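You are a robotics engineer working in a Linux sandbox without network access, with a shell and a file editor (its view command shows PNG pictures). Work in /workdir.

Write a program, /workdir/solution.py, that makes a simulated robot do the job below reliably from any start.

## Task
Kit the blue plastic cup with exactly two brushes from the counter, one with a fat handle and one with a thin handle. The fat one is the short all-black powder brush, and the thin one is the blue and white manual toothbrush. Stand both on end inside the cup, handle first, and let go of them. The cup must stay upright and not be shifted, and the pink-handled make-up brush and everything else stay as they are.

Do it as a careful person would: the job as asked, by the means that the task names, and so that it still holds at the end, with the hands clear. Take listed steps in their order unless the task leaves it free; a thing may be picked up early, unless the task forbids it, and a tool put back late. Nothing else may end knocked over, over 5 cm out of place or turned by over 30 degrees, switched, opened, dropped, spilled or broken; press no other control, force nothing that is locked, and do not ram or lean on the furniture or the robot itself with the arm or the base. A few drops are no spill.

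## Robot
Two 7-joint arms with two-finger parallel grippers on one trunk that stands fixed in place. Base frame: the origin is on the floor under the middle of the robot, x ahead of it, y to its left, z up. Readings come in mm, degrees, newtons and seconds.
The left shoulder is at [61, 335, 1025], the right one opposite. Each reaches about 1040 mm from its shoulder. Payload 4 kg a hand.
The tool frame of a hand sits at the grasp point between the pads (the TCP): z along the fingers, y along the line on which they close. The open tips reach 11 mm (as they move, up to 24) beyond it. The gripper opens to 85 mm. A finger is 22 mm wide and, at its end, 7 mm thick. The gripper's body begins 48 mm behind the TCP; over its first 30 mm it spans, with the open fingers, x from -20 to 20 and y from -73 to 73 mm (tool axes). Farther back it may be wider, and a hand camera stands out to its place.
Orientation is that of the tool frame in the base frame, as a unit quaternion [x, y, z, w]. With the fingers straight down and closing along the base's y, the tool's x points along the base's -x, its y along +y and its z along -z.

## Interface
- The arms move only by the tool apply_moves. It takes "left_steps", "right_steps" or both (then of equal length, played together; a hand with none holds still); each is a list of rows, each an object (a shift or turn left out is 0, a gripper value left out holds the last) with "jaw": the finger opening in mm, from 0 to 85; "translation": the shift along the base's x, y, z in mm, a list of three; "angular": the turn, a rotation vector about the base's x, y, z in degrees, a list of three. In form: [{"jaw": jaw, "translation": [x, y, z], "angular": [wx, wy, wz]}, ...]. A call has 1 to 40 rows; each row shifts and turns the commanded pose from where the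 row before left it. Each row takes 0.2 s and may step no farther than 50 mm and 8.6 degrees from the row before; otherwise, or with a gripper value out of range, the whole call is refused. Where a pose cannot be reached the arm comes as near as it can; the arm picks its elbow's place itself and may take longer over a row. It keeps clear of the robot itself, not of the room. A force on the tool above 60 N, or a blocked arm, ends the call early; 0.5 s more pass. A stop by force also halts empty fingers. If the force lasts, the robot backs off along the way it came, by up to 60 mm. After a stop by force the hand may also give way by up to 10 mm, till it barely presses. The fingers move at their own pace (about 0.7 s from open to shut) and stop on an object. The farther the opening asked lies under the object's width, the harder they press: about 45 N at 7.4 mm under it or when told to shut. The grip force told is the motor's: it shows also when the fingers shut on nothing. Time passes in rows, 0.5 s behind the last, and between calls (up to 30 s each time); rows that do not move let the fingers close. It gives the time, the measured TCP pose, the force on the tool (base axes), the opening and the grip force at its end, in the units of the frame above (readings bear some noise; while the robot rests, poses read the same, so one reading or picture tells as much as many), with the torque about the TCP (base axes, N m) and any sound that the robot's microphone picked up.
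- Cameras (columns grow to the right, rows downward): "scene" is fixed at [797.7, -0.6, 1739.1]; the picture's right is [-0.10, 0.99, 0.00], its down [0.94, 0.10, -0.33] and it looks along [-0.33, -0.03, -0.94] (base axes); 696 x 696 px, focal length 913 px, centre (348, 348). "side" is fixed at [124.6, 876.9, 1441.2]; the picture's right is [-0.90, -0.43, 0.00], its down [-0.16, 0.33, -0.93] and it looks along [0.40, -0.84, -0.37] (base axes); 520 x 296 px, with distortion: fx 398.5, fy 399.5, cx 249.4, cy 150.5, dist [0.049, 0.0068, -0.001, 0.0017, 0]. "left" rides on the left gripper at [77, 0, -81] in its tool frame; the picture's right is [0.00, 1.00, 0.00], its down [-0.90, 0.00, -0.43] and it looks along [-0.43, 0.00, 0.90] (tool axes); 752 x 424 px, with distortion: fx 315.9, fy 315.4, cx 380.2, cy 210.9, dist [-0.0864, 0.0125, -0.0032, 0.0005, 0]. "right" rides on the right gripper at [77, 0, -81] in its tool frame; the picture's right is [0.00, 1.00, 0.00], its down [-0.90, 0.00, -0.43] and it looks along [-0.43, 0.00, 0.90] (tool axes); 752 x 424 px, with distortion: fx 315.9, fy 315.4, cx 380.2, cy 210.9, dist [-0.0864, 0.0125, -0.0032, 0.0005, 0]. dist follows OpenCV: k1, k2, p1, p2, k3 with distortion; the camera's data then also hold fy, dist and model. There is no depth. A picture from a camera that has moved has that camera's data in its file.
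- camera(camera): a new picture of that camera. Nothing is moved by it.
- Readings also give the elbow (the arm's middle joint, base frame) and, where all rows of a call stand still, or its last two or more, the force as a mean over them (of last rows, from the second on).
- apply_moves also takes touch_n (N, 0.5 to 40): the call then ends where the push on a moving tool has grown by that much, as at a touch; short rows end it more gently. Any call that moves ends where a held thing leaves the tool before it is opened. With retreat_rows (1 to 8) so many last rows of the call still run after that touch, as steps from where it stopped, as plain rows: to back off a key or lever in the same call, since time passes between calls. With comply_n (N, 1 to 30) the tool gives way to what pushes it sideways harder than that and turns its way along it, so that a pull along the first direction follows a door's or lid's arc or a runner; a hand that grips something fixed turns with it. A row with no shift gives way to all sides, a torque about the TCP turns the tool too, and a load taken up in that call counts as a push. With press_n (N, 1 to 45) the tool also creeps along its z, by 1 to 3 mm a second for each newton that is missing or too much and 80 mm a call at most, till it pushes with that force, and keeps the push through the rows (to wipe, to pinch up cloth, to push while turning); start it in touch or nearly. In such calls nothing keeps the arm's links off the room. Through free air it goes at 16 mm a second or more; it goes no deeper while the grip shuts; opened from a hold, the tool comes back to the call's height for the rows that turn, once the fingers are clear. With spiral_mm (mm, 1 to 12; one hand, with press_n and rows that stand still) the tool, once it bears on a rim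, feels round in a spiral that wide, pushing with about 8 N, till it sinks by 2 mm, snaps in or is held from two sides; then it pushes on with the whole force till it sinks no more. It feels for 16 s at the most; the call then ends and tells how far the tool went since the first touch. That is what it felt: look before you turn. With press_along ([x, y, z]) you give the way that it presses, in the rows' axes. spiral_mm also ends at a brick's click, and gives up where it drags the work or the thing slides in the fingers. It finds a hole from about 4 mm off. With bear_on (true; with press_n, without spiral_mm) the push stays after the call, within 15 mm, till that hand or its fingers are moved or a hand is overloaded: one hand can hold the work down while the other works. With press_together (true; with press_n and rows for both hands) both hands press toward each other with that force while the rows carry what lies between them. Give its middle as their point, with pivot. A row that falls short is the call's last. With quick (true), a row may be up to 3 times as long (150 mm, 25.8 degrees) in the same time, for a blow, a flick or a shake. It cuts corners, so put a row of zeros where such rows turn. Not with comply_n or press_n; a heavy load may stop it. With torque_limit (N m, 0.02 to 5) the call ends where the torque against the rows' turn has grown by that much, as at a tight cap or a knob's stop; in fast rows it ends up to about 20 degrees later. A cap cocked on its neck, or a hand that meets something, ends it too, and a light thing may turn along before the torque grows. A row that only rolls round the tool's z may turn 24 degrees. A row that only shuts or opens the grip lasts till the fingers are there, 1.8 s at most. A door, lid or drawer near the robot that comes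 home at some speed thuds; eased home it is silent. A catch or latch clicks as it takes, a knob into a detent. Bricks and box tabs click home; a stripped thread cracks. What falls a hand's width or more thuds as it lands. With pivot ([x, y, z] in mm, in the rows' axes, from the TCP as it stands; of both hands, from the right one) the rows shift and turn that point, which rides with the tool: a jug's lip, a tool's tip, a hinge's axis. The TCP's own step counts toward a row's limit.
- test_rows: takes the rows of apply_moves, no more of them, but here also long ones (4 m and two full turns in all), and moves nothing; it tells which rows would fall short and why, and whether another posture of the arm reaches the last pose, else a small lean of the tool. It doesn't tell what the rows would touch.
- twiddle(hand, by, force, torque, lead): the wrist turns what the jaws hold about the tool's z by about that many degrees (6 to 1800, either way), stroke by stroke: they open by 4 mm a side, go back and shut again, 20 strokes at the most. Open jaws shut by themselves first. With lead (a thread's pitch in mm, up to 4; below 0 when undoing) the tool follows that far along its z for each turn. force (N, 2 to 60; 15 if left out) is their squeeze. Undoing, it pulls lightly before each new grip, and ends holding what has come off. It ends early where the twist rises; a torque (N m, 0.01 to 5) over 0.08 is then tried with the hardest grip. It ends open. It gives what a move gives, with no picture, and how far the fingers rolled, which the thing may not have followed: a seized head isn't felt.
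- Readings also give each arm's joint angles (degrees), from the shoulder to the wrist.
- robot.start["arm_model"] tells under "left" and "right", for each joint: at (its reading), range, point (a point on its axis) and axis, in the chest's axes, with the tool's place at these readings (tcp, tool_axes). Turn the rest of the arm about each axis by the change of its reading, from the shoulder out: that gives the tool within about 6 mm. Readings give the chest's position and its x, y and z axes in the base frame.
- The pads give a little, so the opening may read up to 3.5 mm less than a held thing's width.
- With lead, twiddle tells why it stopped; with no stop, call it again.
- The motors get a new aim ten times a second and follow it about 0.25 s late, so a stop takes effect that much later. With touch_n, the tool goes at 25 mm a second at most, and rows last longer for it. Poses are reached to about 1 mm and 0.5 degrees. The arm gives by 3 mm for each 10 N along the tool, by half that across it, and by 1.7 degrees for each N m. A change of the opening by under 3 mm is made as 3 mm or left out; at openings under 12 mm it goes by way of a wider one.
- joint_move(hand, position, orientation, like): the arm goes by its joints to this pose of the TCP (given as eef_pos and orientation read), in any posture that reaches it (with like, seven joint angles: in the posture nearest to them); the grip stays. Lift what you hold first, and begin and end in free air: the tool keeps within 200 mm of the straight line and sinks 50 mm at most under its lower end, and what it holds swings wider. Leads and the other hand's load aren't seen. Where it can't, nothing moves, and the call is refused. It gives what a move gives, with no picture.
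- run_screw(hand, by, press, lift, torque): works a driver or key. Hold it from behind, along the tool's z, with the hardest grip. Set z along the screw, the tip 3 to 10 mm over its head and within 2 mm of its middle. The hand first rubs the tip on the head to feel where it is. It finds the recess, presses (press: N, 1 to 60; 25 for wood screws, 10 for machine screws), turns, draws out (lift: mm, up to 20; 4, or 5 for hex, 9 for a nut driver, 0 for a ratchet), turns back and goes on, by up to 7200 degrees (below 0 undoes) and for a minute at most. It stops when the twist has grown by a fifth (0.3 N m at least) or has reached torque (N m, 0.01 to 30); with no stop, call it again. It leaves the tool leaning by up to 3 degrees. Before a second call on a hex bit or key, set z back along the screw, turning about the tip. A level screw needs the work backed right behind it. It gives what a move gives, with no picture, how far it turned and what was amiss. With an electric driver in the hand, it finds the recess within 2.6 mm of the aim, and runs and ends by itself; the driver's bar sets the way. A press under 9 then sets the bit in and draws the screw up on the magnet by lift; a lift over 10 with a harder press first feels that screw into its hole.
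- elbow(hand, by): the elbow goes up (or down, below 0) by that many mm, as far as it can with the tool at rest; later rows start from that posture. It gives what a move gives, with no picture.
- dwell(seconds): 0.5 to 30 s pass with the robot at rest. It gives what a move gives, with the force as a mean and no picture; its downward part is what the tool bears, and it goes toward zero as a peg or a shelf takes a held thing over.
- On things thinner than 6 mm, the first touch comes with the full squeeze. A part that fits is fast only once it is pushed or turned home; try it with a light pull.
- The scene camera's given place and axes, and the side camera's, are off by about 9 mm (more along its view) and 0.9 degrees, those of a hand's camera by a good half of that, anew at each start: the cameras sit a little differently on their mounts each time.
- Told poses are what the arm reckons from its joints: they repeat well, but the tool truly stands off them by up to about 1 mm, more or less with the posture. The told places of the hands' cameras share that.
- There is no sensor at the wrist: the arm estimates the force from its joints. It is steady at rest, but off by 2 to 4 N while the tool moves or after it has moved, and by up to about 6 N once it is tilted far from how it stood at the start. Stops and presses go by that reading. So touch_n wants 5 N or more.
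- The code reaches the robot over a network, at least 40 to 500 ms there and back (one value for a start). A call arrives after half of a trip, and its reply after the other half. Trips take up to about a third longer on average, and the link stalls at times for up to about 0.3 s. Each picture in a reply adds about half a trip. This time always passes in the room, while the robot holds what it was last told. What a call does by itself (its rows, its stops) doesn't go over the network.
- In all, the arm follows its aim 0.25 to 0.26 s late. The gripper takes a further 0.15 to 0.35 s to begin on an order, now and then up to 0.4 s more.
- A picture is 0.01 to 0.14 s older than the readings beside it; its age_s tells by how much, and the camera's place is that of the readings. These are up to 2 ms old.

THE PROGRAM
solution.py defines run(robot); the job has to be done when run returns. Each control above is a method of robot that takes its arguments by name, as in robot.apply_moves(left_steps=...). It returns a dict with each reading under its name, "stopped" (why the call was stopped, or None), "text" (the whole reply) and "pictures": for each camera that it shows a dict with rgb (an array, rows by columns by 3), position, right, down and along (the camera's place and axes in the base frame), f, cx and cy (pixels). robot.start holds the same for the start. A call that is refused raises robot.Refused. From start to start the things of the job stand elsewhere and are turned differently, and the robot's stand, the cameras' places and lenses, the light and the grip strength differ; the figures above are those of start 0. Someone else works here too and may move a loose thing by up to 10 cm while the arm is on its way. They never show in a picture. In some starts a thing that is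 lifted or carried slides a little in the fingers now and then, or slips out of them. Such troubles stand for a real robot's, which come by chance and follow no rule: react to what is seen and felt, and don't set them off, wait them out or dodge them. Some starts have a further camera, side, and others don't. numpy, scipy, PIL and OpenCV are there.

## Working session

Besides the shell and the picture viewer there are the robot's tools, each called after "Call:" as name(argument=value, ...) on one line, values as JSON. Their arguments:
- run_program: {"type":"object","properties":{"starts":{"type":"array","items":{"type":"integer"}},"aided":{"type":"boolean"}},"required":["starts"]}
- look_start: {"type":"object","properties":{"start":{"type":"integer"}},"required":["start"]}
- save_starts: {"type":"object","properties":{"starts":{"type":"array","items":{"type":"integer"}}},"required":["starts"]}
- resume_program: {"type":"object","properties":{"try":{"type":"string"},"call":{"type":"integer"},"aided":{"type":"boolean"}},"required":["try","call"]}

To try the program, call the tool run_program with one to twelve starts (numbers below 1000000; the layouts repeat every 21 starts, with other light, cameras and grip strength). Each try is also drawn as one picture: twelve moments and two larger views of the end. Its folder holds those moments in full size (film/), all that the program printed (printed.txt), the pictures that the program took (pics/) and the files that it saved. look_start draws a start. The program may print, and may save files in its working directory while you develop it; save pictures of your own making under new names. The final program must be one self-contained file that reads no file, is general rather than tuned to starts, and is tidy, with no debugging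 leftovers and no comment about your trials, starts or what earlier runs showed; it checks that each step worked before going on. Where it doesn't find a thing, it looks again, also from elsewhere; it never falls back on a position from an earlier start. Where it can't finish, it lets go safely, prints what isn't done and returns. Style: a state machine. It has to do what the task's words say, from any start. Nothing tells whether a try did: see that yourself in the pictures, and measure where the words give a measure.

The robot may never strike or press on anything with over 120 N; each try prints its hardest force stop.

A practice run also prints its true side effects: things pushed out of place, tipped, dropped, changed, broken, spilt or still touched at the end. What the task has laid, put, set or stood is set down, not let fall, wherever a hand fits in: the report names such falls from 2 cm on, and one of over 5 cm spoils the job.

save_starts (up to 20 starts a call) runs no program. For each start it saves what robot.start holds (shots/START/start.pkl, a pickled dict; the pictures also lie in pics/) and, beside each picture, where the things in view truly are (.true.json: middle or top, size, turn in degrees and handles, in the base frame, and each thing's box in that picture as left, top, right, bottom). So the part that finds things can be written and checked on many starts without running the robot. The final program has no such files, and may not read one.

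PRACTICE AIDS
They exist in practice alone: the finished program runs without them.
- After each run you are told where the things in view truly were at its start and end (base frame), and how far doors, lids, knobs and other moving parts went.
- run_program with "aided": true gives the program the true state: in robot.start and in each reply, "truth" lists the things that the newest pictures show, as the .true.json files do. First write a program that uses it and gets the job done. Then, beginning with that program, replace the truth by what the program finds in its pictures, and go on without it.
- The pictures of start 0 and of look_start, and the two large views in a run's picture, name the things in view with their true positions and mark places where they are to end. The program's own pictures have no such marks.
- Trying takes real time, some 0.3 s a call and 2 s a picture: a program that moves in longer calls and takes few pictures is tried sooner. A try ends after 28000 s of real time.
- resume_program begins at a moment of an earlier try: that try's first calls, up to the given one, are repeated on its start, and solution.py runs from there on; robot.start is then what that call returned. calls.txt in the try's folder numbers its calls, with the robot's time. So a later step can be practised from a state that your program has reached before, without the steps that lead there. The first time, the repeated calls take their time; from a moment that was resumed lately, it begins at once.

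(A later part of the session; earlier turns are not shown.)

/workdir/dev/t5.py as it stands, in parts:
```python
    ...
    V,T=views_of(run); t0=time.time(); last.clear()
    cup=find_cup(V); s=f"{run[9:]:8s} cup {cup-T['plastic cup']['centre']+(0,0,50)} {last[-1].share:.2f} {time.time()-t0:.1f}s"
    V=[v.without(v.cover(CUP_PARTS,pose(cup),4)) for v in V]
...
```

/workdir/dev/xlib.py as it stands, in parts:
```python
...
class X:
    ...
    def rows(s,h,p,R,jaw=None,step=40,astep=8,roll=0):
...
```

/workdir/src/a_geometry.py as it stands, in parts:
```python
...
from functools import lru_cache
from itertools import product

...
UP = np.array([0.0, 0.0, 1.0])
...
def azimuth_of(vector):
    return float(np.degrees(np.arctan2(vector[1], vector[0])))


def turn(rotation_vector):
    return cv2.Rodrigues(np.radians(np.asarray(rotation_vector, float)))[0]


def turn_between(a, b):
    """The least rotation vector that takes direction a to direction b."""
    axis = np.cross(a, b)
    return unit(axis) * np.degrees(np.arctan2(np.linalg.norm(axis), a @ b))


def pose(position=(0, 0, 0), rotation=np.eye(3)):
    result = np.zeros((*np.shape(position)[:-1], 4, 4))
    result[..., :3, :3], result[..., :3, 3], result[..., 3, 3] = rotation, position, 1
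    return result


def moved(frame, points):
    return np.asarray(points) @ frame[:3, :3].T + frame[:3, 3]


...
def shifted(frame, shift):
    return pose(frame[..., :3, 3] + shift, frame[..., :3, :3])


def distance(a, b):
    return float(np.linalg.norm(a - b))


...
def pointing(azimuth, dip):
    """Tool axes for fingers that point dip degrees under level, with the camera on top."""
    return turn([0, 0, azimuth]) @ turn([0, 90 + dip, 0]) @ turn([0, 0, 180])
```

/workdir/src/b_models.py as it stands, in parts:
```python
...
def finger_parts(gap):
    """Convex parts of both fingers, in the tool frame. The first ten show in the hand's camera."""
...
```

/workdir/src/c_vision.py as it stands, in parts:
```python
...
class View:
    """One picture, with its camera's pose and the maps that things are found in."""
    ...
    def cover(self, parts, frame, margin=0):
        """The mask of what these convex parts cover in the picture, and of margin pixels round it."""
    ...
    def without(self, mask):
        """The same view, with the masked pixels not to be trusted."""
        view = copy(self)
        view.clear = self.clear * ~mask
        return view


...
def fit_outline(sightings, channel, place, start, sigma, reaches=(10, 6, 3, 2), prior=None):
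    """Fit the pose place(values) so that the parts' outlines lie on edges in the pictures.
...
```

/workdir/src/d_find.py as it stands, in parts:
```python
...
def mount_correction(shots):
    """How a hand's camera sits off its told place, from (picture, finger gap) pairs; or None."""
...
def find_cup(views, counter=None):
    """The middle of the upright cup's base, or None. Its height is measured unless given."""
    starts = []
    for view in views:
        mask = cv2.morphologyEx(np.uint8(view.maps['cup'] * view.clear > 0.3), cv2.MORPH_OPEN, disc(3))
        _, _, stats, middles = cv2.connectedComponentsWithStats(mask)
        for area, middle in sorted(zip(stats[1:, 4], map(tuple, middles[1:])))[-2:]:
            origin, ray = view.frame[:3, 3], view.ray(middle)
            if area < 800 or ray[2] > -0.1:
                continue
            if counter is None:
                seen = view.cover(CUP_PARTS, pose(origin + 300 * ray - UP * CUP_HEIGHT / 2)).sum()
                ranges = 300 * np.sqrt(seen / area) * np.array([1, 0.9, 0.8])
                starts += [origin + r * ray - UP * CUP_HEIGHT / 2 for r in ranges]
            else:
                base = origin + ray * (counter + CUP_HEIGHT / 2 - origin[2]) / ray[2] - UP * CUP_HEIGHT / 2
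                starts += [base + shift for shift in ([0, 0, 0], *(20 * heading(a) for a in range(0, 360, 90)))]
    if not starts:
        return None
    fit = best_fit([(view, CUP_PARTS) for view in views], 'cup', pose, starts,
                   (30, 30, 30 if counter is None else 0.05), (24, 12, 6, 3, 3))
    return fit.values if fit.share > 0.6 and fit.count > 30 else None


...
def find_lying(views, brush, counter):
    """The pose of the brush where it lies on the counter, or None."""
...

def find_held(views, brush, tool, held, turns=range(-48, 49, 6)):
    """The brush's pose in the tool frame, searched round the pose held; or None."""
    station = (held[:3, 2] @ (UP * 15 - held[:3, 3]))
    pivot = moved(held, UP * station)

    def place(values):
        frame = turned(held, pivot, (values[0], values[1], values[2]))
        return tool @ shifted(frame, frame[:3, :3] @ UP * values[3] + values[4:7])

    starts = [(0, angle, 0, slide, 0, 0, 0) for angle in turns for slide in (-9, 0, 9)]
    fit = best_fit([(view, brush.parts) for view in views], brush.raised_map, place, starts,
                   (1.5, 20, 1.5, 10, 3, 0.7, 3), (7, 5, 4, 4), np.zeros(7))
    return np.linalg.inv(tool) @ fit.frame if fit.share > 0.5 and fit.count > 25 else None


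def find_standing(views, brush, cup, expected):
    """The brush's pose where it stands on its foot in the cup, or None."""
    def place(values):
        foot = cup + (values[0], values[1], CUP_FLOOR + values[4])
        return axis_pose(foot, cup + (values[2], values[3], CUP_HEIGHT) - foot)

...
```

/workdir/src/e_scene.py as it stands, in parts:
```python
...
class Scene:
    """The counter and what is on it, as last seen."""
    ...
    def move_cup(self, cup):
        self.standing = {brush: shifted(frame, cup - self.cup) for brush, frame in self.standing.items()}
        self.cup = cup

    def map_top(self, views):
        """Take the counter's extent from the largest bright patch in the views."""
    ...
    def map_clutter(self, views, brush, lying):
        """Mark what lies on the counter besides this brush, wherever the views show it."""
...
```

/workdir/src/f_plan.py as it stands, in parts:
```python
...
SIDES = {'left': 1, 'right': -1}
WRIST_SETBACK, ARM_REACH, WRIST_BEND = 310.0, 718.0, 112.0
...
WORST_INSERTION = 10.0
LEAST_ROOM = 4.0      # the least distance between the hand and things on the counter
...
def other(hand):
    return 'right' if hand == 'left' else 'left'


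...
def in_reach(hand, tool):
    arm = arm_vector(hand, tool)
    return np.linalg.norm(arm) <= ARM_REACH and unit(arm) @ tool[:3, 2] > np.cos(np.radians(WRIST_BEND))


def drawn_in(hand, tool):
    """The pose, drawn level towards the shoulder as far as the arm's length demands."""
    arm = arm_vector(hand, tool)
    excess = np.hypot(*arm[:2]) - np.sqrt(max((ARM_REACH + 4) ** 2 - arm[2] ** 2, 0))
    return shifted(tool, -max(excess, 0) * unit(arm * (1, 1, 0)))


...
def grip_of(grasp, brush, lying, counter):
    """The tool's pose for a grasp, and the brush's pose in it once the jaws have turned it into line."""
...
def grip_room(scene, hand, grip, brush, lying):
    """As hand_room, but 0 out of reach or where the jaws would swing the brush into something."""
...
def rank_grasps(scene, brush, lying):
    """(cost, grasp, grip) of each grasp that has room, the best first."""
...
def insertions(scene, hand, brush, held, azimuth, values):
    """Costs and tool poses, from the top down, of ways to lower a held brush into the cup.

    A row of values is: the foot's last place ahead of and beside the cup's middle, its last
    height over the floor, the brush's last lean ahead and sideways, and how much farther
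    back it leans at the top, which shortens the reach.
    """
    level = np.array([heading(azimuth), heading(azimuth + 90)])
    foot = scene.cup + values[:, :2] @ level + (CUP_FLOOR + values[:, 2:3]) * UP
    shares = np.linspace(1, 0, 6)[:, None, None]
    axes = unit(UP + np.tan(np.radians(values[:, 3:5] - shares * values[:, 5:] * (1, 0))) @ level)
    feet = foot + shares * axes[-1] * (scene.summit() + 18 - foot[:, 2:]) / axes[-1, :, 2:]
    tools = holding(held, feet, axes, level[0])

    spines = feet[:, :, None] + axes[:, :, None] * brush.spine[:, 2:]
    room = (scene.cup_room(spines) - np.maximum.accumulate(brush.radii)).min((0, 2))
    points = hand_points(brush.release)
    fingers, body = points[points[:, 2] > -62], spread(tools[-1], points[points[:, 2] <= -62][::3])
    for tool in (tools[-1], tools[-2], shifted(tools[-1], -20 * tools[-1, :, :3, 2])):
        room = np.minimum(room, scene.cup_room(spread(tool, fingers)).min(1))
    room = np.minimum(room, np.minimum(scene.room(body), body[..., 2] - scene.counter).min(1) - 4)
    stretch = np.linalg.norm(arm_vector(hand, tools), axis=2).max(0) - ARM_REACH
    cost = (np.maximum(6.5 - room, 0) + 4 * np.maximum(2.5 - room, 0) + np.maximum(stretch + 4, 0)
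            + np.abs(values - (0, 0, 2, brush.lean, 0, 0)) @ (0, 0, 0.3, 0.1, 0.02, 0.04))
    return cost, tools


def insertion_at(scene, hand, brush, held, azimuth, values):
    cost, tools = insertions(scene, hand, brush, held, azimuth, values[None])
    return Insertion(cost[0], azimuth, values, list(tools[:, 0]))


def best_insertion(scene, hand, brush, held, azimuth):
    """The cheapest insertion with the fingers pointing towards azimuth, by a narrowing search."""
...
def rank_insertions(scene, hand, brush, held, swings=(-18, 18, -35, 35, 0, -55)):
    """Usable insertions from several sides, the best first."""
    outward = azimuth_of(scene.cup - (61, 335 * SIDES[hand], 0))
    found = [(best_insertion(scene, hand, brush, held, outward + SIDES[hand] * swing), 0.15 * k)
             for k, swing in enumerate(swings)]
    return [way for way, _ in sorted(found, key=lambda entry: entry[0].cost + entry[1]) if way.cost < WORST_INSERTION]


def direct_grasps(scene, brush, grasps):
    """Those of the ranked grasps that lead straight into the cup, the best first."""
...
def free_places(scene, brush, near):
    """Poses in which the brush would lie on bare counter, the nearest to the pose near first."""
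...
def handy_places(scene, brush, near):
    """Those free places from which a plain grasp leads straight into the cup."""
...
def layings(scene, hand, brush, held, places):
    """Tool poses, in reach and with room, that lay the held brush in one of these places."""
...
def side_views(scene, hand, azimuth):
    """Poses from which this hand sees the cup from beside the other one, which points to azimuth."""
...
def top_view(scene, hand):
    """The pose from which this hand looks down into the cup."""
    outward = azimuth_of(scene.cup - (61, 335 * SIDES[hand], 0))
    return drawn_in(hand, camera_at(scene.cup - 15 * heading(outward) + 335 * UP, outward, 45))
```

```bash
cd /workdir; python3 - <<'E'
s=open('src/f_plan.py').read()
s=s.replace("shares = np.linspace(1, 0, 6)[:, None, None]","shares = np.array([1, 0.8, 0.6, 0.4, 0.24, 0.12, 0])[:, None, None]")
s=s.replace("for tool in (tools[-1], tools[-2], shifted(","for tool in (*tools[-3:], shifted(")
open('src/f_plan.py','w').write(s)
E
cat > src/g_rig.py <<'E'


# ---------------------------------------------------------------- the arms

CRUISE_HEIGHT = 220.0     # of the TCP over the counter
TOUCH_FORCE = 7.0
MOST_ROWS = 40


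class Setback(Exception):
    """A move could not be made, or was cut short."""


def swing_and_roll(start, goal):
    """The turn that brings one pose's z onto the other's, and the roll about z that is left."""
    swing = turn_between(start[:3, 2], goal[:3, 2])
    rest = (turn(swing) @ start[:3, :3]).T @ goal[:3, :3]
    return swing, np.degrees(np.arctan2(rest[1, 0], rest[0, 0]))


def line(start, goal, step, more_roll=0):
    """Poses a row apart on the straight way to goal."""
    swing, roll = swing_and_roll(start, goal)
    roll += more_roll
    shift = goal[:3, 3] - start[:3, 3]
    count = int(max(np.linalg.norm(shift) / step, np.hypot(np.linalg.norm(swing), roll) / min(8, step / 3))) + 1
    return [pose(start[:3, 3] + share * shift, turn(share * swing) @ start[:3, :3] @ turn(UP * share * roll))
            for share in np.arange(1, count + 1) / count]


def through(start, goals, step):
    return [frame for a, b in zip([start, *goals], goals) for frame in line(a, b, step)]


def rows_of(start, path):
    return [{'translation': (b[:3, 3] - a[:3, 3]).tolist(),
             'angular': Rotation.from_matrix(b[:3, :3] @ a[:3, :3].T).as_rotvec(degrees=True).tolist()}
            for a, b in zip([start, *path], path)]


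class Rig:
    """Both arms and their cameras, by the hand's name."""

    def __init__(self, robot):
        self.robot = robot
        self.readings = robot.start
        self.corrections = {}

    def tool(self, hand):
        rotation = Rotation.from_quat(self.readings[f'{hand}_orientation']).as_matrix()
        return pose(self.readings[f'{hand}_eef_pos'], rotation)

    def gap(self, hand):
        return self.readings[f'{hand}_finger_gap']

    def play(self, hand, rows, **options):
        """Run the rows, and tell why they were stopped, if they were."""
        for first in range(0, len(rows), MOST_ROWS):
            self.readings = self.robot.apply_moves(**{f'{hand}_steps': rows[first:first + MOST_ROWS]}, **options)
            if self.readings['stopped']:
                return self.readings['stopped']
        return None

    def set_jaw(self, hand, gap):
        self.play(hand, [{'jaw': float(gap)}, {}])

    def follow(self, hand, path):
        stopped = self.play(hand, rows_of(self.tool(hand), path) + [{}])
        if stopped or distance(self.tool(hand)[:3, 3], path[-1][:3, 3]) > 10:
            raise Setback(stopped or f'the {hand} hand fell short')

    def move(self, hand, *goals, step=25):
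        self.follow(hand, through(self.tool(hand), goals, step))

    def feel(self, hand, *goals):
        """Move slowly through the goals, and tell whether a touch ended the move."""
        start = self.tool(hand)
        return bool(self.play(hand, rows_of(start, through(start, goals, 6)), touch_n=TOUCH_FORCE))

    def can_follow(self, hand, path):
        sparse = path[::-int(np.ceil(len(path) / MOST_ROWS))][::-1]
        reply = self.robot.test_rows(**{f'{hand}_steps': rows_of(self.tool(hand), sparse)})
        return 'every row is in reach' in reply['text']

    def route(self, hand, goal, cruise, then=(), step=40):
        """A way up to the cruise height, across and down to goal; None if the arm can't go it and then on."""
        start = self.tool(hand)
        up, over = (shifted(frame, UP * max(max(cruise, goal[2, 3]) - frame[2, 3], 0)) for frame in (start, goal))
        roll = swing_and_roll(start, goal)[1]
        wound = SIDES[hand] * self.readings[f'{hand}_joint angles'][6]
        for more in sorted((0, -360 * np.sign(roll)), key=lambda k: abs(wound + roll + k) + 0.3 * abs(roll + k)):
            path = line(start, up, step) + line(up, over, step, more) + line(over, goal, step)
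            path = [drawn_in(hand, frame) for frame in path]
            if self.can_follow(hand, path + through(path[-1], then, step)):
                return path
        return None

    def jump(self, hand, goal, cruise):
        """Rise, then go to goal by the joints, in whatever posture reaches it."""
        start = self.tool(hand)
        self.move(hand, drawn_in(hand, shifted(start, UP * max(cruise + 60 - start[2, 3], 0))))
        self.readings = self.robot.joint_move(hand=hand, position=goal[:3, 3].tolist(),
                                              orientation=Rotation.from_matrix(goal[:3, :3]).as_quat().tolist())

    def picture(self, hand):
        return self.robot.camera(camera=hand)['pictures'][hand]

    def calibrate(self, hand):
        """Find how the hand's camera sits on its mount, by where the fingers show in it."""
        shots = []
        for gap in (25, 85):
            self.set_jaw(hand, gap)
            shots.append((self.picture(hand), self.gap(hand)))
        correction = mount_correction(shots)
        if correction is not None:
            self.corrections[hand] = correction

    def view(self, hand):
        """A new view from the hand's camera, with both hands masked out."""
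        view = View(self.picture(hand), self.corrections[hand])
        mask = view.cover(HAND_PARTS, self.tool(other(hand)), 3)
        for each in SIDES:
            mask |= view.cover(finger_parts(self.gap(each)), self.tool(each), 3)
        return view.without(mask)
E
cat > src/h_job.py <<'E'


# ---------------------------------------------------------------- the job

LOOKOUTS = (((680, 170, 1090), -15, 50), ((640, 270, 1140), -30, 48),    # left hand: place, azimuth, dip
            ((720, 130, 1130), 5, 40), ((600, 190, 1150), 0, 60))
PARKING = ((440, 340, 1220), 0, 50)
HOVER_HEIGHT = 55.0
MOST_VISITS = 24


class State(Enum):
    SURVEY = auto()      # find the cup and the next brush
    PLAN = auto()        # choose a hand and a grasp
    APPROACH = auto()    # go over the brush, looking on the way
    GRASP = auto()       # go down and take it
    CARRY = auto()       # turn it upright and bring it over the cup
    AIM = auto()         # measure how it hangs in the fingers, and line it up
    LOWER = auto()       # lower it to the cup's floor
    RELEASE = auto()     # let go and draw back
    VERIFY = auto()      # see what stands in the cup
    LAY_DOWN = auto()    # put it on the counter, for a better grasp
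    RECOVER = auto()     # get clear after a setback
    FINISH = auto()      # empty and park the hands, and report
    DONE = auto()


def mirrored(hand, place, azimuth, dip):
    return pose(np.multiply(place, (1, SIDES[hand], 1)), pointing(azimuth * SIDES[hand], dip))


class Job:
    """The state machine: each state is a method that returns the next state."""

    def __init__(self, robot):
        self.robot, self.rig, self.scene = robot, Rig(robot), Scene()
        self.given_up = {}        # brush: why it is left out
        self.brush = None         # the brush being worked on
        self.lying = None         # its pose on the counter
        self.grasp = None
        self.held = None          # its pose in the tool frame, while it is held
        self.way = None           # the planned insertion
        self.misses = Counter()   # failures of each state with this brush

    def run(self):
        state, visits = State.SURVEY, Counter()
        while state is not State.DONE:
            visits[state] += 1
            if visits[state] > MOST_VISITS:
                state = State.FINISH
            try:
                state = getattr(self, state.name.lower())()
            except (Setback, self.robot.Refused) as setback:
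                print(f'{state.name}: {setback}')
                state = State.RECOVER

    # ---- helpers

    @property
    def hand(self):
        return self.grasp.hand

    @property
    def cruise(self):
        return LOOKOUTS[0][0][2] if self.scene.counter is None else self.scene.counter + CRUISE_HEIGHT

    def holds(self):
        """Whether the fingers still have the brush between them."""
        low, high = self.brush.widths
        return self.held is not None and low < self.rig.gap(self.hand) < high

    def try_travel(self, hand, goal, then=(), step=40):
        path = self.rig.route(hand, goal, self.cruise, then, step)
        if path:
            self.rig.follow(hand, path)
        return bool(path)

    def park(self, hand):
        goal = mirrored(hand, *PARKING)
        if distance(self.rig.tool(hand)[:3, 3], goal[:3, 3]) > 20 and not self.try_travel(hand, goal):
            self.rig.jump(hand, goal, self.cruise)

    def travel(self, hand, goal):
        """Bring an empty hand to goal, by way of its parking place if need be."""
        if not self.try_travel(hand, goal):
            self.park(hand)
            if not self.try_travel(hand, goal):
                raise Setback(f'the {hand} arm finds no way')

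    def see_cup(self, views):
        """Find the cup anew; tell how far it is from where it was, or None if it isn't seen."""
        cup = find_cup(views, self.scene.counter)
        if cup is None:
            return None
        if self.scene.counter is None:
            self.scene.counter, self.scene.cup = cup[2], cup
        shift = distance(cup, self.scene.cup)
        self.scene.move_cup(cup)
        return shift

    def beside_cup(self, views, into=False):
        """The views without the cup and what stands in it; with into, its mouth stays in them."""
        frame, result = pose(self.scene.cup), []
        for view in views:
            mask = view.cover(CUP_PARTS, frame, 1 if into else 4)
            if into:
                mask &= ~view.cover([CUP_MOUTH], frame) & ~self.far_rim(view)
            else:
                for brush, standing in self.scene.standing.items():
                    mask |= view.cover(brush.parts, standing, 5)
            result.append(view.without(mask))
        return result

    def far_rim(self, view):
        return np.zeros(view.clear.shape, bool)

    def see_lying(self, views):
        """Find the brush on the counter and map what lies round it; tell whether it is seen."""
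        views = self.beside_cup(views)
        lying = find_lying(views, self.brush, self.scene.counter)
        if lying is not None:
            self.lying = lying
            self.scene.map_clutter(views, self.brush, lying)
        return lying is not None

    def see_standing(self, views, brush, expected):
        """Look for the brush in the cup and note how it stands; tell whether it is seen."""
        frame = find_standing(self.beside_cup(views, into=True), brush, self.scene.cup, expected)
        if frame is not None:
            self.scene.standing[brush] = frame
        return frame is not None

    def grip(self):
        return grip_of(self.grasp, self.brush, self.lying, self.scene.counter)

    def rise(self, height):
        self.rig.move(self.hand, drawn_in(self.hand, shifted(self.rig.tool(self.hand), UP * height)))

    # ---- states

    def survey(self):
        waiting = [brush for brush in BRUSHES if brush not in self.scene.standing and brush not in self.given_up]
        if not waiting:
            return State.FINISH
        if waiting[0] is not self.brush:
            self.brush, self.misses = waiting[0], Counter()
        cup_seen = False
        for lookout in LOOKOUTS:
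            for hand in sorted(SIDES, key=lambda hand: SIDES[hand] * self.rig.tool(hand)[1, 3]):
                self.travel(hand, mirrored(hand, *lookout))
            for hand in SIDES:
                if hand not in self.rig.corrections:
                    self.rig.calibrate(hand)
                elif self.rig.gap(hand) < 80:
                    self.rig.set_jaw(hand, 85)
            if len(self.rig.corrections) < len(SIDES):
                continue
            views = [self.rig.view(hand) for hand in SIDES]
            if self.see_cup(views) is None:
                continue
            cup_seen = True
            if not self.scene.top.any():
                self.scene.map_top(views)
            if self.see_lying(views):
                return State.PLAN
        self.given_up[self.brush] = 'it is not to be found' if cup_seen else 'no upright cup is to be found'
        return State.SURVEY

    def plan(self):
        scene, brush = self.scene, self.brush
        grasps = rank_grasps(scene, brush, self.lying)
        for _, grasp, grip in self.choices(grasps):
            self.park(other(grasp.hand))
            if self.rig.route(grasp.hand, grip.tool, self.cruise):
                self.grasp = grasp
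                return State.APPROACH
        self.given_up[brush] = 'no hand can get at it'
        return State.SURVEY

    def choices(self, grasps):
        """Grasps that lead into the cup, then those that allow laying the brush in a handier place."""
        yield from direct_grasps(self.scene, self.brush, grasps)
        places = list(islice(handy_places(self.scene, self.brush, self.lying), 150))
        for entry in grasps[:60]:
            _, grasp, grip = entry
            if next(layings(self.scene, grasp.hand, self.brush, grip.held, places), None) is not None:
                yield entry

    def approach(self):
        self.rig.set_jaw(self.hand, 85)
        for height in (CRUISE_HEIGHT, HOVER_HEIGHT):
            planned = self.grip()
            goal = drawn_in(self.hand, shifted(planned.tool, UP * height))
            if height == CRUISE_HEIGHT:
                self.travel(self.hand, goal)
            else:
                self.rig.set_jaw(self.hand, planned.opening)
                self.rig.move(self.hand, goal)
            views = [self.rig.view(self.hand)]
            self.see_cup(views)
            if not self.see_lying(views):
                return State.SURVEY
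            grip = self.grip()
            room = grip_room(self.scene, self.hand, grip, self.brush, self.lying)
            if distance(grip.tool[:3, 3], planned.tool[:3, 3]) > 12 or room < LEAST_ROOM - 2:
                return State.PLAN
        return State.GRASP

    def grasp_(self):
        pass
E
```

```text
(no output)
```

```bash
cd /workdir; cat > src/h_job.py <<'E'


# ---------------------------------------------------------------- the job

# Places, azimuths and dips of the left hand; the right hand mirrors them.
LOOKOUTS = (((680, 170, 1090), -15, 50), ((640, 270, 1140), -30, 48),
            ((720, 130, 1130), 5, 40), ((600, 190, 1150), 0, 60))
PARKING = ((440, 420, 1220), -10, 50)
HOVER_HEIGHT = 55.0
MOST_VISITS = 14          # to one state with one brush
MOST_STEPS = 300


class State(Enum):
    SURVEY = auto()      # find the cup and the next brush
    PLAN = auto()        # choose a hand and a grasp
    APPROACH = auto()    # go over the brush, looking on the way
    TAKE = auto()        # go down, shut the fingers and lift
    CARRY = auto()       # turn the brush upright and bring it over the cup
    AIM = auto()         # measure how it sits in the fingers, and line it up
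    LOWER = auto()       # lower it to the cup's floor
    RELEASE = auto()     # let go and draw back
    VERIFY = auto()      # see what stands in the cup
    LAY_DOWN = auto()    # put the brush on the counter
    RECOVER = auto()     # get clear after a setback
    FINISH = auto()      # park the hands
    DONE = auto()


def mirrored(hand, place, azimuth, dip):
    return pose(np.multiply(place, (1, SIDES[hand], 1)), pointing(azimuth * SIDES[hand], dip))


def apart(brush, a, b):
    """How far the brush's handle lies in one pose from where it lies in the other."""
    return np.linalg.norm(moved(a, brush.spine[:24]) - moved(b, brush.spine[:24]), axis=1).max()


class Job:
    """The state machine: each state is a method of its name that returns the next state."""

    def __init__(self, robot):
        self.robot, self.rig, self.scene = robot, Rig(robot), Scene()
        self.faults = {}          # what is amiss, by brush
        self.visits = Counter()   # by state and brush
        self.brush = None         # the brush being worked on
        self.lying = None         # its pose on the counter
        self.grasp = None         # how it is taken
        self.held = None          # its pose in the tool frame, while it is held
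        self.way = None           # how it goes into the cup
        self.posts = None         # places still to try for the watching hand
        self.let_go = {}          # poses in which brushes were let go in the cup

    def run(self):
        state = State.SURVEY
        for _ in range(MOST_STEPS):
            if state is State.DONE:
                break
            state = self.step(state)
        self.report()

    def step(self, state):
        self.visits[state, self.brush] += 1
        if self.visits[state, self.brush] > MOST_VISITS and self.brush not in self.faults:
            self.faults[self.brush] = f'too many tries in {state.name}'
            return State.RECOVER
        try:
            return getattr(self, state.name.lower())()
        except (Setback, self.robot.Refused) as setback:
            print(f'Setback in {state.name}: {setback}')
            return State.RECOVER

    def report(self):
        for brush in BRUSHES:
            if brush in self.scene.standing and brush not in self.faults:
                print(f'The {brush.name} stands in the cup.')
            else:
                print(f'Not done with the {brush.name}: {self.faults.get(brush, "too many setbacks")}.')

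    # ---- moving

    @property
    def hand(self):
        return self.grasp.hand

    @property
    def cruise(self):
        return LOOKOUTS[0][0][2] if self.scene.counter is None else self.scene.counter + CRUISE_HEIGHT

    def try_travel(self, hand, goal, then=(), step=40):
        path = self.rig.route(hand, goal, self.cruise, then, step)
        if path:
            self.rig.follow(hand, path)
        return bool(path)

    def park(self, hand):
        goal = mirrored(hand, *PARKING)
        if distance(self.rig.tool(hand)[:3, 3], goal[:3, 3]) > 20 and not self.try_travel(hand, goal):
            self.rig.jump(hand, goal, self.cruise)

    def travel(self, hand, goal):
        """Bring an empty hand to goal, by way of its parking place if need be."""
        if not self.try_travel(hand, goal):
            self.park(hand)
            if not self.try_travel(hand, goal):
                raise Setback(f'the {hand} arm finds no way')

    def shift_hand(self, shift, step=25):
        self.rig.move(self.hand, drawn_in(self.hand, shifted(self.rig.tool(self.hand), shift)), step=step)

    def withdraw(self):
        """Draw the fingers back from the cup along their own length."""
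        back = -self.rig.tool(self.hand)[:3, 2]
        self.shift_hand(40 * back, step=6)
        self.shift_hand(70 * back)

    def touch_down(self, goal):
        """Lower the hand to the counter and ease off; tell whether it got down to goal."""
        self.rig.feel(self.hand, shifted(goal, -4 * UP))
        height = self.rig.tool(self.hand)[2, 3] - goal[2, 3]
        self.rig.move(self.hand, shifted(goal, UP * (height + 2)))
        return height < 3

    def holds(self):
        """Whether the fingers still have the brush between them."""
        return self.held is not None and self.brush.widths[0] < self.rig.gap(self.hand) < self.brush.widths[1]

    def check_hold(self):
        if not self.holds():
            raise Setback(f'the {self.brush.name} is not in the fingers')

    # ---- looking

    def without_brushes(self, views, but=None):
        """The views without the brushes that stand in the cup or are held."""
        frames = dict(self.scene.standing)
        if self.held is not None:
            frames[self.brush] = self.rig.tool(self.hand) @ self.held
        for brush, frame in frames.items():
            if brush is not but:
                views = [view.without(view.cover(brush.parts, frame, 4)) for view in views]
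        return views

    def without_cup(self, views, mouth=False):
        """The views without the cup; with mouth, what shows through its opening stays."""
        frame = pose(self.scene.cup)
        return [view.without(view.cover(CUP_PARTS, frame, 2) & ~view.cover([CUP_MOUTH] * mouth, frame))
                for view in views]

    def see_cup(self, views):
        """Find the cup anew; tell how far it is from where it was, or None if it isn't seen."""
        cup = find_cup(self.without_brushes(views), self.scene.counter)
        if cup is None:
            return None
        if self.scene.counter is None:
            self.scene.counter, self.scene.cup = cup[2], cup
        shift = distance(cup, self.scene.cup)
        self.scene.move_cup(cup)
        return shift

    def see_lying(self, views):
        """Find the brush on the counter and map what lies round it; tell whether it is seen."""
        views = self.without_cup(self.without_brushes(views))
        lying = find_lying(views, self.brush, self.scene.counter)
        if lying is not None:
            self.lying = lying
            self.scene.map_clutter(views, self.brush, lying)
        return lying is not None

    def see_standing(self, views, brush):
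        """Look for the brush in the cup and note how it stands; tell whether it is seen."""
        views = self.without_cup(self.without_brushes(views, but=brush), mouth=True)
        expected = self.scene.standing.get(brush, self.let_go.get(brush, pose(self.scene.cup)))
        frame = find_standing(views, brush, self.scene.cup, expected)
        if frame is not None:
            self.scene.standing[brush] = frame
        return frame is not None

    def see_held(self, views):
        """Measure how the brush sits in the fingers; tell how far it has slid, or None if it isn't seen."""
        views = self.without_cup(self.without_brushes(views, but=self.brush), mouth=True)
        held = find_held(views, self.brush, self.rig.tool(self.hand), self.held)
        if held is None:
            return None
        slide, self.held = apart(self.brush, held, self.held), held
        return slide

    def both_views(self):
        return [self.rig.view(hand) for hand in SIDES]

    def look_out(self, lookout):
        """Bring both hands, open, to a lookout. Gives their views, once their cameras are calibrated."""
        for hand in sorted(SIDES, key=lambda hand: SIDES[hand] * self.rig.tool(hand)[1, 3]):
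            self.travel(hand, mirrored(hand, *lookout))
            if hand in self.rig.corrections:
                self.rig.set_jaw(hand, 85)
            else:
                self.rig.calibrate(hand)
        return self.both_views() if len(self.rig.corrections) == len(SIDES) else []

    def post_watcher(self):
        """Bring the free hand to the next place from which it can watch the cup."""
        watcher = other(self.hand)
        self.rig.set_jaw(watcher, 85)
        return any(self.try_travel(watcher, post) for post in self.posts)

    # ---- choosing

    def grip(self):
        return grip_of(self.grasp, self.brush, self.lying, self.scene.counter)

    def choices(self):
        """Grasps that lead into the cup, then those that allow laying the brush in a handier place."""
        grasps = rank_grasps(self.scene, self.brush, self.lying)
        yield from direct_grasps(self.scene, self.brush, grasps)
        places = list(islice(handy_places(self.scene, self.brush, self.lying), 150))
        for cost, grasp, grip in grasps[:60]:
            if next(layings(self.scene, grasp.hand, self.brush, grip.held, places), None) is not None:
                yield cost, grasp, grip

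    # ---- states

    def survey(self):
        waiting = [brush for brush in BRUSHES if brush not in self.scene.standing and brush not in self.faults]
        if not waiting:
            return State.FINISH
        self.brush, fault = waiting[0], 'no upright cup is to be seen'
        for lookout in LOOKOUTS:
            views = self.look_out(lookout)
            if self.see_cup(views) is None:
                continue
            fault = 'it is not to be seen'
            if not self.scene.top.any():
                self.scene.map_top(views)
            if self.see_lying(views):
                return State.PLAN
            if self.lying is not None and self.see_standing(views, self.brush):
                return State.SURVEY
        self.faults[self.brush] = fault
        return State.SURVEY

    def plan(self):
        for _, grasp, grip in self.choices():
            self.park(other(grasp.hand))
            if self.rig.route(grasp.hand, grip.tool, self.cruise):
                self.grasp = grasp
                return State.APPROACH
        self.faults[self.brush] = 'no hand can get at it'
        return State.SURVEY

    def approach(self):
        for height in (CRUISE_HEIGHT, HOVER_HEIGHT):
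            planned = self.grip()
            goal = drawn_in(self.hand, shifted(planned.tool, UP * height))
            if height == CRUISE_HEIGHT:
                self.travel(self.hand, goal)
                self.rig.set_jaw(self.hand, 85)
            else:
                self.rig.set_jaw(self.hand, planned.opening)
                self.rig.move(self.hand, goal)
            views = [self.rig.view(self.hand)]
            self.see_cup(views)
            if not self.see_lying(views):
                return State.SURVEY
            grip = self.grip()
            room = grip_room(self.scene, self.hand, grip, self.brush, self.lying)
            if distance(grip.tool[:3, 3], planned.tool[:3, 3]) > 12 or room < LEAST_ROOM - 2:
                return State.PLAN
        return State.TAKE

    def take(self):
        grip = self.grip()
        self.rig.move(self.hand, drawn_in(self.hand, shifted(grip.tool, UP * HOVER_HEIGHT)))
        if not self.touch_down(grip.tool):
            return State.APPROACH
        if not lies_at(self.rig.view(self.hand), self.brush, self.lying):
            return State.APPROACH
        self.rig.set_jaw(self.hand, 0)
        self.held = grip.held
        if not self.holds():
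            self.held = None
            self.rig.set_jaw(self.hand, grip.opening)
            return State.APPROACH
        self.shift_hand(UP * HOVER_HEIGHT, step=12)
        self.check_hold()
        return State.LAY_DOWN if self.grasp.backward else State.CARRY

    def carry(self):
        self.park(other(self.hand))
        for way in rank_insertions(self.scene, self.hand, self.brush, self.held):
            posts = list(side_views(self.scene, other(self.hand), way.azimuth))
            if posts and self.try_travel(self.hand, way.tools[0], way.tools[1:], step=25):
                self.check_hold()
                self.way, self.posts = way, iter(posts)
                if self.post_watcher():
                    return State.AIM
        return State.LAY_DOWN

    def aim(self):
        views = self.both_views()
        self.check_hold()
        shift = self.see_cup(views)
        if shift is not None and shift > 25:
            return State.CARRY
        if shift is None or self.see_held(views) is None:
            return State.AIM if self.post_watcher() else State.LAY_DOWN
        for brush in list(self.scene.standing):
            self.see_standing(views, brush)
        choice = (self.scene, self.hand, self.brush, self.held, self.way.azimuth)
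        way = insertion_at(*choice, self.way.values)
        if way.cost > self.way.cost + 0.7:
            way = min(way, best_insertion(*choice), key=lambda each: each.cost)
        if way.cost > WORST_INSERTION or not self.rig.can_follow(self.hand, way.tools):
            return State.CARRY
        off = apart(self.brush, self.rig.tool(self.hand) @ self.held, way.tools[0] @ self.held)
        self.way = way
        self.rig.move(self.hand, way.tools[0], step=12)
        return State.LOWER if off < 4 else State.AIM

    def lower(self):
        tools = self.way.tools
        blocked = self.rig.feel(self.hand, *tools[1:4])
        self.check_hold()
        if not blocked:
            slide = self.see_held(self.both_views())
            blocked = slide is not None and slide > 3.5
        if not blocked:
            self.rig.feel(self.hand, *tools[4:])
            self.check_hold()
            blocked = self.rig.tool(self.hand)[2, 3] > tools[-1][2, 3] + 8
        if not blocked:
            return State.RELEASE
        height = self.rig.tool(self.hand)[2, 3]
        self.rig.move(self.hand, *[tool for tool in tools[:0:-1] if tool[2, 3] > height], tools[0], step=8)
        return State.AIM

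    def release(self):
        self.let_go[self.brush] = self.rig.tool(self.hand) @ self.held
        self.held = None
        self.rig.set_jaw(self.hand, self.brush.release)
        self.withdraw()
        return State.VERIFY

    def verify(self):
        self.rig.set_jaw(self.hand, 85)
        views = self.both_views()
        nearer = 'left' if self.scene.cup[1] > 0 else 'right'
        self.park(other(nearer))
        if self.try_travel(nearer, top_view(self.scene, nearer)):
            views.append(self.rig.view(nearer))
        self.see_cup(views)
        for brush in self.let_go:
            if not self.see_standing(views, brush):
                self.scene.standing.pop(brush, None)
        return State.SURVEY

    def lay_down(self):
        self.park(other(self.hand))
        scene, brush = self.scene, self.brush
        for places in (handy_places(scene, brush, self.lying), free_places(scene, brush, self.lying), [self.lying]):
            for goal in islice(layings(scene, self.hand, brush, self.held, places), 6):
                hover = drawn_in(self.hand, shifted(goal, UP * HOVER_HEIGHT))
                if self.try_travel(self.hand, hover, [goal], step=25):
                    self.check_hold()
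                    self.touch_down(goal)
                    self.held = None
                    self.rig.set_jaw(self.hand, brush.opening)
                    self.shift_hand(UP * HOVER_HEIGHT, step=12)
                    return State.SURVEY
        raise Setback(f'there is no place to lay the {brush.name}')

    def recover(self):
        if self.grasp is None:
            return State.SURVEY
        self.rig.play(self.hand, [{}, {}])
        if self.holds():
            return State.LAY_DOWN if self.brush in self.faults or self.grasp.backward else State.CARRY
        self.held = None
        if distance(self.rig.tool(self.hand)[:3, 3], self.scene.cup + UP * CUP_HEIGHT) < 70:
            self.withdraw()
        return State.SURVEY

    def finish(self):
        for hand in sorted(SIDES, key=lambda hand: -SIDES[hand] * self.rig.tool(hand)[1, 3]):
            self.park(hand)
        return State.DONE


def run(robot):
    Job(robot).run()
E
python3 - <<'E'
s=open('/workdir/src/a_geometry.py').read()
s=s.replace("from itertools import product","from itertools import islice, product")
open('/workdir/src/a_geometry.py','w').write(s)
s=open('/workdir/src/d_find.py').read()
s=s.replace('''def find_held(''','''def lies_at(view, brush, lying):
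    """Whether the brush still lies in this pose."""
    fit = fit_outline([(view, brush.parts)], brush.lying_map, lambda v: shifted(lying, v), (0, 0, 0),
                      (3, 3, 1), (10, 6, 5))
    return fit.share > 0.4 and np.linalg.norm(fit.values) < 5


def find_held(''')
s=s.replace("(30, 30, 30 if counter is None else 0.05)","(30, 30, 30 if counter is None else 0.5)")
open('/workdir/src/d_find.py','w').write(s)
s=open('/workdir/src/f_plan.py').read()
s=s.replace("    return np.linalg.norm(arm) <= ARM_REACH and","    return 300 < np.linalg.norm(arm) <= ARM_REACH and")
open('/workdir/src/f_plan.py','w').write(s)
s=open('/workdir/src/g_rig.py').read()
s=s.replace("        self.play(hand, [{'jaw': float(gap)}, {}])","        if abs(self.gap(hand) - gap) > 1:\n            self.play(hand, [{'jaw': float(gap)}])")
open('/workdir/src/g_rig.py','w').write(s)
E
cat > dev/wrap.py <<'E'


# ======== development logging ========
import pickle, time, traceback, os
np.set_printoptions(precision=1, suppress=True, linewidth=200)
_LOG = []; _F = open('dev.txt', 'w'); _TRUTH = {}
def _p(*a): print(*a, file=_F, flush=True)
class _Proxy:
    def __init__(s, r): s._r = r; s.start = r.start; s.Refused = r.Refused; s.note(r.start)
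    def note(s, r):
        for t in r.get('truth', []): _TRUTH[t['name']] = t
    def __getattr__(s, n):
        f = getattr(s._r, n)
        def g(**k):
            r = f(**k); s.note(r)
            if n == 'test_rows' and 'every row is in reach' not in r['text']: _p('     test_rows:', r['text'][:260].replace('\n', ' '))
            if n == 'joint_move': _p('     joint_move', k)
            if r.get('stopped'): _p('     stopped:', r['stopped'][:200], 't', r.get('t'))
            if n != 'camera': _LOG.append((n, k, {a: b for a, b in r.items() if a != 'pictures'}))
            return r
        return g
def _err(name, frame, brush):
    t = _TRUTH.get(name)
    if t is None or frame is None: return ''
    return f"err {moved(frame, UP * brush.length / 2) - t['centre']} tilt {np.degrees(np.arccos(frame[2, 2])):.1f} true {t['tilt']}"
_last = []
_bf = best_fit
def best_fit(*a, **k):
    f = _bf(*a, **k); _last.append(f); return f
def _q(): return f'share {_last[-1].share:.2f} n {_last[-1].count}' if _last else ''
_fo = lies_at
def lies_at(view, brush, lying):
    r = _fo(view, brush, lying)
    fit = fit_outline([(view, brush.parts)], brush.lying_map, lambda v: shifted(lying, v), (0, 0, 0), (3, 3, 1), (10, 6, 5))
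    _p('     lies_at', r, fit.values, round(fit.share, 2), fit.count); return r
class _Job(Job):
    def __init__(s, r):
        super().__init__(r); pic = s.rig.picture
        def picture(hand):
            p = pic(hand)
            _LOG.append(('picture', hand, dict(meta={k: v for k, v in p.items() if k != 'rgb'}, readings={a: b for a, b in s.rig.readings.items() if a not in ('pictures', 'arm_model')},
                 state=s.now, brush=s.brush and s.brush.name, held=s.held, lying=s.lying, cup=s.scene.cup, counter=s.scene.counter, hand=s.grasp and s.grasp.hand,
                 standing={b.name: f for b, f in s.scene.standing.items()}, truth=dict(_TRUTH), corrections=dict(s.rig.corrections))))
            return p
        s.rig.picture = picture
    def step(s, state):
        s.now = state.name; t0 = time.time()
        _p(f"{state.name} {s.brush and s.brush.name} t={s.rig.readings['t']} pic#{sum(e[0] == 'picture' for e in _LOG)}")
        n = super().step(state)
        if state is State.PLAN and n is State.APPROACH: _p('    ', tuple(s.grasp), 'room', round(float(grip_room(s.scene, s.hand, s.grip(), s.brush, s.lying)), 1))
        if state in (State.CARRY, State.AIM) and s.way: _p('     way', round(float(s.way.cost), 1), 'az', round(s.way.azimuth), s.way.values, 'q', s.rig.readings[s.hand + '_joint angles'])
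        if state in (State.TAKE, State.LOWER): _p('     gap', s.rig.gap(s.hand), 'tcp', s.rig.tool(s.hand)[:3, 3], 'F', s.rig.readings[s.hand + '_force'], 'off', s.rig.tool(s.hand)[:3, 3] - s.way.tools[-1][:3, 3] if state is State.LOWER else '')
        return n
    def touch_down(s, goal):
        r = super().touch_down(goal); _p('     touch_down', r, s.rig.tool(s.hand)[:3, 3] - goal[:3, 3], 'counter', round(s.scene.counter, 1)); return r
    def see_cup(s, v):
        _last.clear(); r = super().see_cup(v); t = _TRUTH.get('plastic cup')
        _p('     cup', r if r is None else round(r, 1), s.scene.cup, _q(), '' if t is None or r is None else f"err {s.scene.cup + 50 * UP - t['centre']}"); return r
    def see_lying(s, v):
        _last.clear(); r = super().see_lying(v)
        _p('     lying', r, *([moved(s.lying, UP * s.brush.length / 2), round(azimuth_of(s.lying[:3, 2]), 1), _err(s.brush.name, s.lying, s.brush)] if r else []), [round(f.share, 2) for f in _last]); return r
    def see_standing(s, v, b):
        _last.clear(); r = super().see_standing(v, b); _p('     standing', b.name, r, _last[-1].values, _q(), _err(b.name, _last[-1].frame, b)); return r
    def see_held(s, v):
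        _last.clear(); r = super().see_held(v); _p('     held', r if r is None else round(r, 1), _last[-1].values, _q(), _err(s.brush.name, _last[-1].frame, s.brush)); return r
def run(robot):
    t0 = time.time()
    try: _Job(_Proxy(robot)).run()
    except Exception: traceback.print_exc(); _p(traceback.format_exc())
    finally:
        pickle.dump(_LOG, open('log.pkl', 'wb')); _p('real', round(time.time() - t0), 'cpu', round(time.process_time()))
E
cat > dev/build.sh <<'E'
#!/bin/sh
cd /workdir
if [ "$1" = final ]; then cat src/*.py > solution.py; else cat src/*.py dev/wrap.py > solution.py; fi
python3 -m py_compile solution.py && wc -l solution.py
E
chmod +x dev/build.sh; dev/build.sh; df -h /workdir | tail -1; grep -h -A3 test_rows runs/007_start15/printed.txt | head -20
```

```text
1379 solution.py
/dev/vda        252G  2.1G   80G   3% /
```

Call:
run_program(starts=[13], aided=true)

```text
start 13: the program ran to its end; ended at 462 s after 309 calls; force stops 0; side effects: none; picture: runs/009_start13/film.png
truly, at the start (base frame, mm): toothbrush middle [697.0, 93.0, 866.0], turned -11.0 degrees; beaker top [774.0, -205.0, 864.0], turned -81.0 degrees; powder brush middle [664.0, -120.0, 872.0], turned -91.0 degrees; plastic cup middle [774.0, -205.0, 910.0], turned -81.0 degrees; makeup brush middle [675.0, -28.0, 876.0], turned 0.0 degrees
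truly, at the end (base frame, mm): toothbrush middle [697.0, 93.0, 866.0], turned -11.0 degrees; beaker top [774.0, -205.0, 864.0], turned -81.0 degrees; powder brush middle [664.0, -120.0, 872.0], turned -91.0 degrees
truly, parts that move: top vanity drawer slides from 0 (shut) to 575 (open) mm: 0 at the start, 0 to 0 on the way, 0 at the end; second vanity drawer slides from 0 (shut) to 575 (open) mm: 0 at the start, 0 to 0 on the way, 0 at the end; dryer switch slides from 0 (shut) to 16 (open) mm: -0 at the start, -0 to -0 on the way, -0 at the end
Not done with the powder brush: too many tries in APPROACH.
Not done with the toothbrush: too many tries in APPROACH.
```

```bash
cd /workdir; head -30 runs/009_start13/dev.txt; tail -2 runs/009_start13/dev.txt; wc -l src/*
```

```text
SURVEY None t=0.0 pic#0
     cup 0.0 [ 773.8 -205.7  857.6] share 0.96 n 163 err [-0.2 -0.7 -2.4]
     lying True [ 660.3 -121.1  870.1] -179.5 err [-3.7 -1.1 -1.9] tilt 86.4 true 86 [0.88, 0.35, 0.32, 0.32, 0.26, 0.27, 0.21, 0.2]
PLAN powder brush t=19.1 pic#6
     ('right', False, 87, 40, 0) room 32.2
APPROACH powder brush t=32.5 pic#6
     cup 0.6 [ 773.4 -206.1  857.8] share 0.97 n 67 err [-0.6 -1.1 -2.2]
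     lying True [ 659.3 -121.2  869.7] -179.7 err [-4.7 -1.2 -2.3] tilt 86.4 true 86 [0.97, 0.54, 0.3, 0.24, 0.33, 0.33, 0.32, 0.36]
     cup 1.7 [ 773.  -204.4  857.8] share 0.78 n 93 err [-1.   0.6 -2.2]
     lying True [ 661.4 -120.4  869.7] -179.7 err [-2.6 -0.4 -2.3] tilt 86.4 true 86 [0.82, 0.41, 0.2, 0.19, 0.36, 0.29, 0.48, 0.22]
TAKE powder brush t=39.3 pic#8
     stopped: stopped in row 10 (right hand): the force on the tool changed by as much as was asked; the commanded pose now lies on the row's line, as far along as the tool got t 44.3
     touch_down False [-0.   0.2  5.4] counter 857.6
     gap 38.4 tcp [ 642.  -120.3  885.5] F [-0.1, 0.8, 0.1] off 
APPROACH powder brush t=45.3 pic#8
     cup 1.5 [ 773.6 -205.8  857.7] share 0.97 n 66 err [-0.4 -0.8 -2.3]
     lying True [ 659.9 -121.   869.7] -179.8 err [-4.1 -1.  -2.3] tilt 86.4 true 86 [0.96, 0.55, 0.35, 0.31, 0.35, 0.33, 0.39, 0.34]
     cup 1.4 [ 773.1 -204.5  857.8] share 0.77 n 92 err [-0.9  0.5 -2.2]
     lying True [ 661.1 -120.3  869.8] -179.7 err [-2.9 -0.3 -2.2] tilt 86.4 true 86 [0.85, 0.37, 0.36, 0.3, 0.2, 0.24, 0.2, 0.23]
TAKE powder brush t=53.8 pic#10
     stopped: stopped in row 10 (right hand): the force on the tool changed by as much as was asked; the commanded pose now lies on the row's line, as far along as the tool got t 58.8
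     touch_down False [-0.  -0.4  5.2] counter 857.6
     gap 37.5 tcp [ 641.7 -120.8  885.3] F [-0.5, 2.0, -0.1] off 
APPROACH powder brush t=59.8 pic#10
     cup 1.6 [ 773.7 -205.9  857.7] share 0.96 n 66 err [-0.3 -0.9 -2.3]
     lying True [ 659.3 -120.9  869.7] -179.7 err [-4.7 -0.9 -2.3] tilt 86.4 true 86 [0.96, 0.57, 0.35, 0.3, 0.35, 0.33, 0.37, 0.23]
     cup 1.4 [ 772.9 -204.7  857.9] share 0.79 n 94 err [-1.1  0.3 -2.1]
     lying True [ 660.5 -120.6  869.8] -179.5 err [-3.5 -0.6 -2.2] tilt 86.4 true 86 [0.84, 0.44, 0.23, 0.14, 0.36, 0.29, 0.25, 0.18]
TAKE powder brush t=68.3 pic#12
     stopped: stopped in row 10 (right hand): the force on the tool changed by as much as was asked; the commanded pose now lies on the row's line, as far along as the tool got t 73.3
FINISH toothbrush t=457.3 pic#64
real 457 cpu 59
   84 src/a_geometry.py
  126 src/b_models.py
  162 src/c_vision.py
  129 src/d_find.py
   79 src/e_scene.py
  213 src/f_plan.py
  125 src/g_rig.py
  390 src/h_job.py
 1308 total
```

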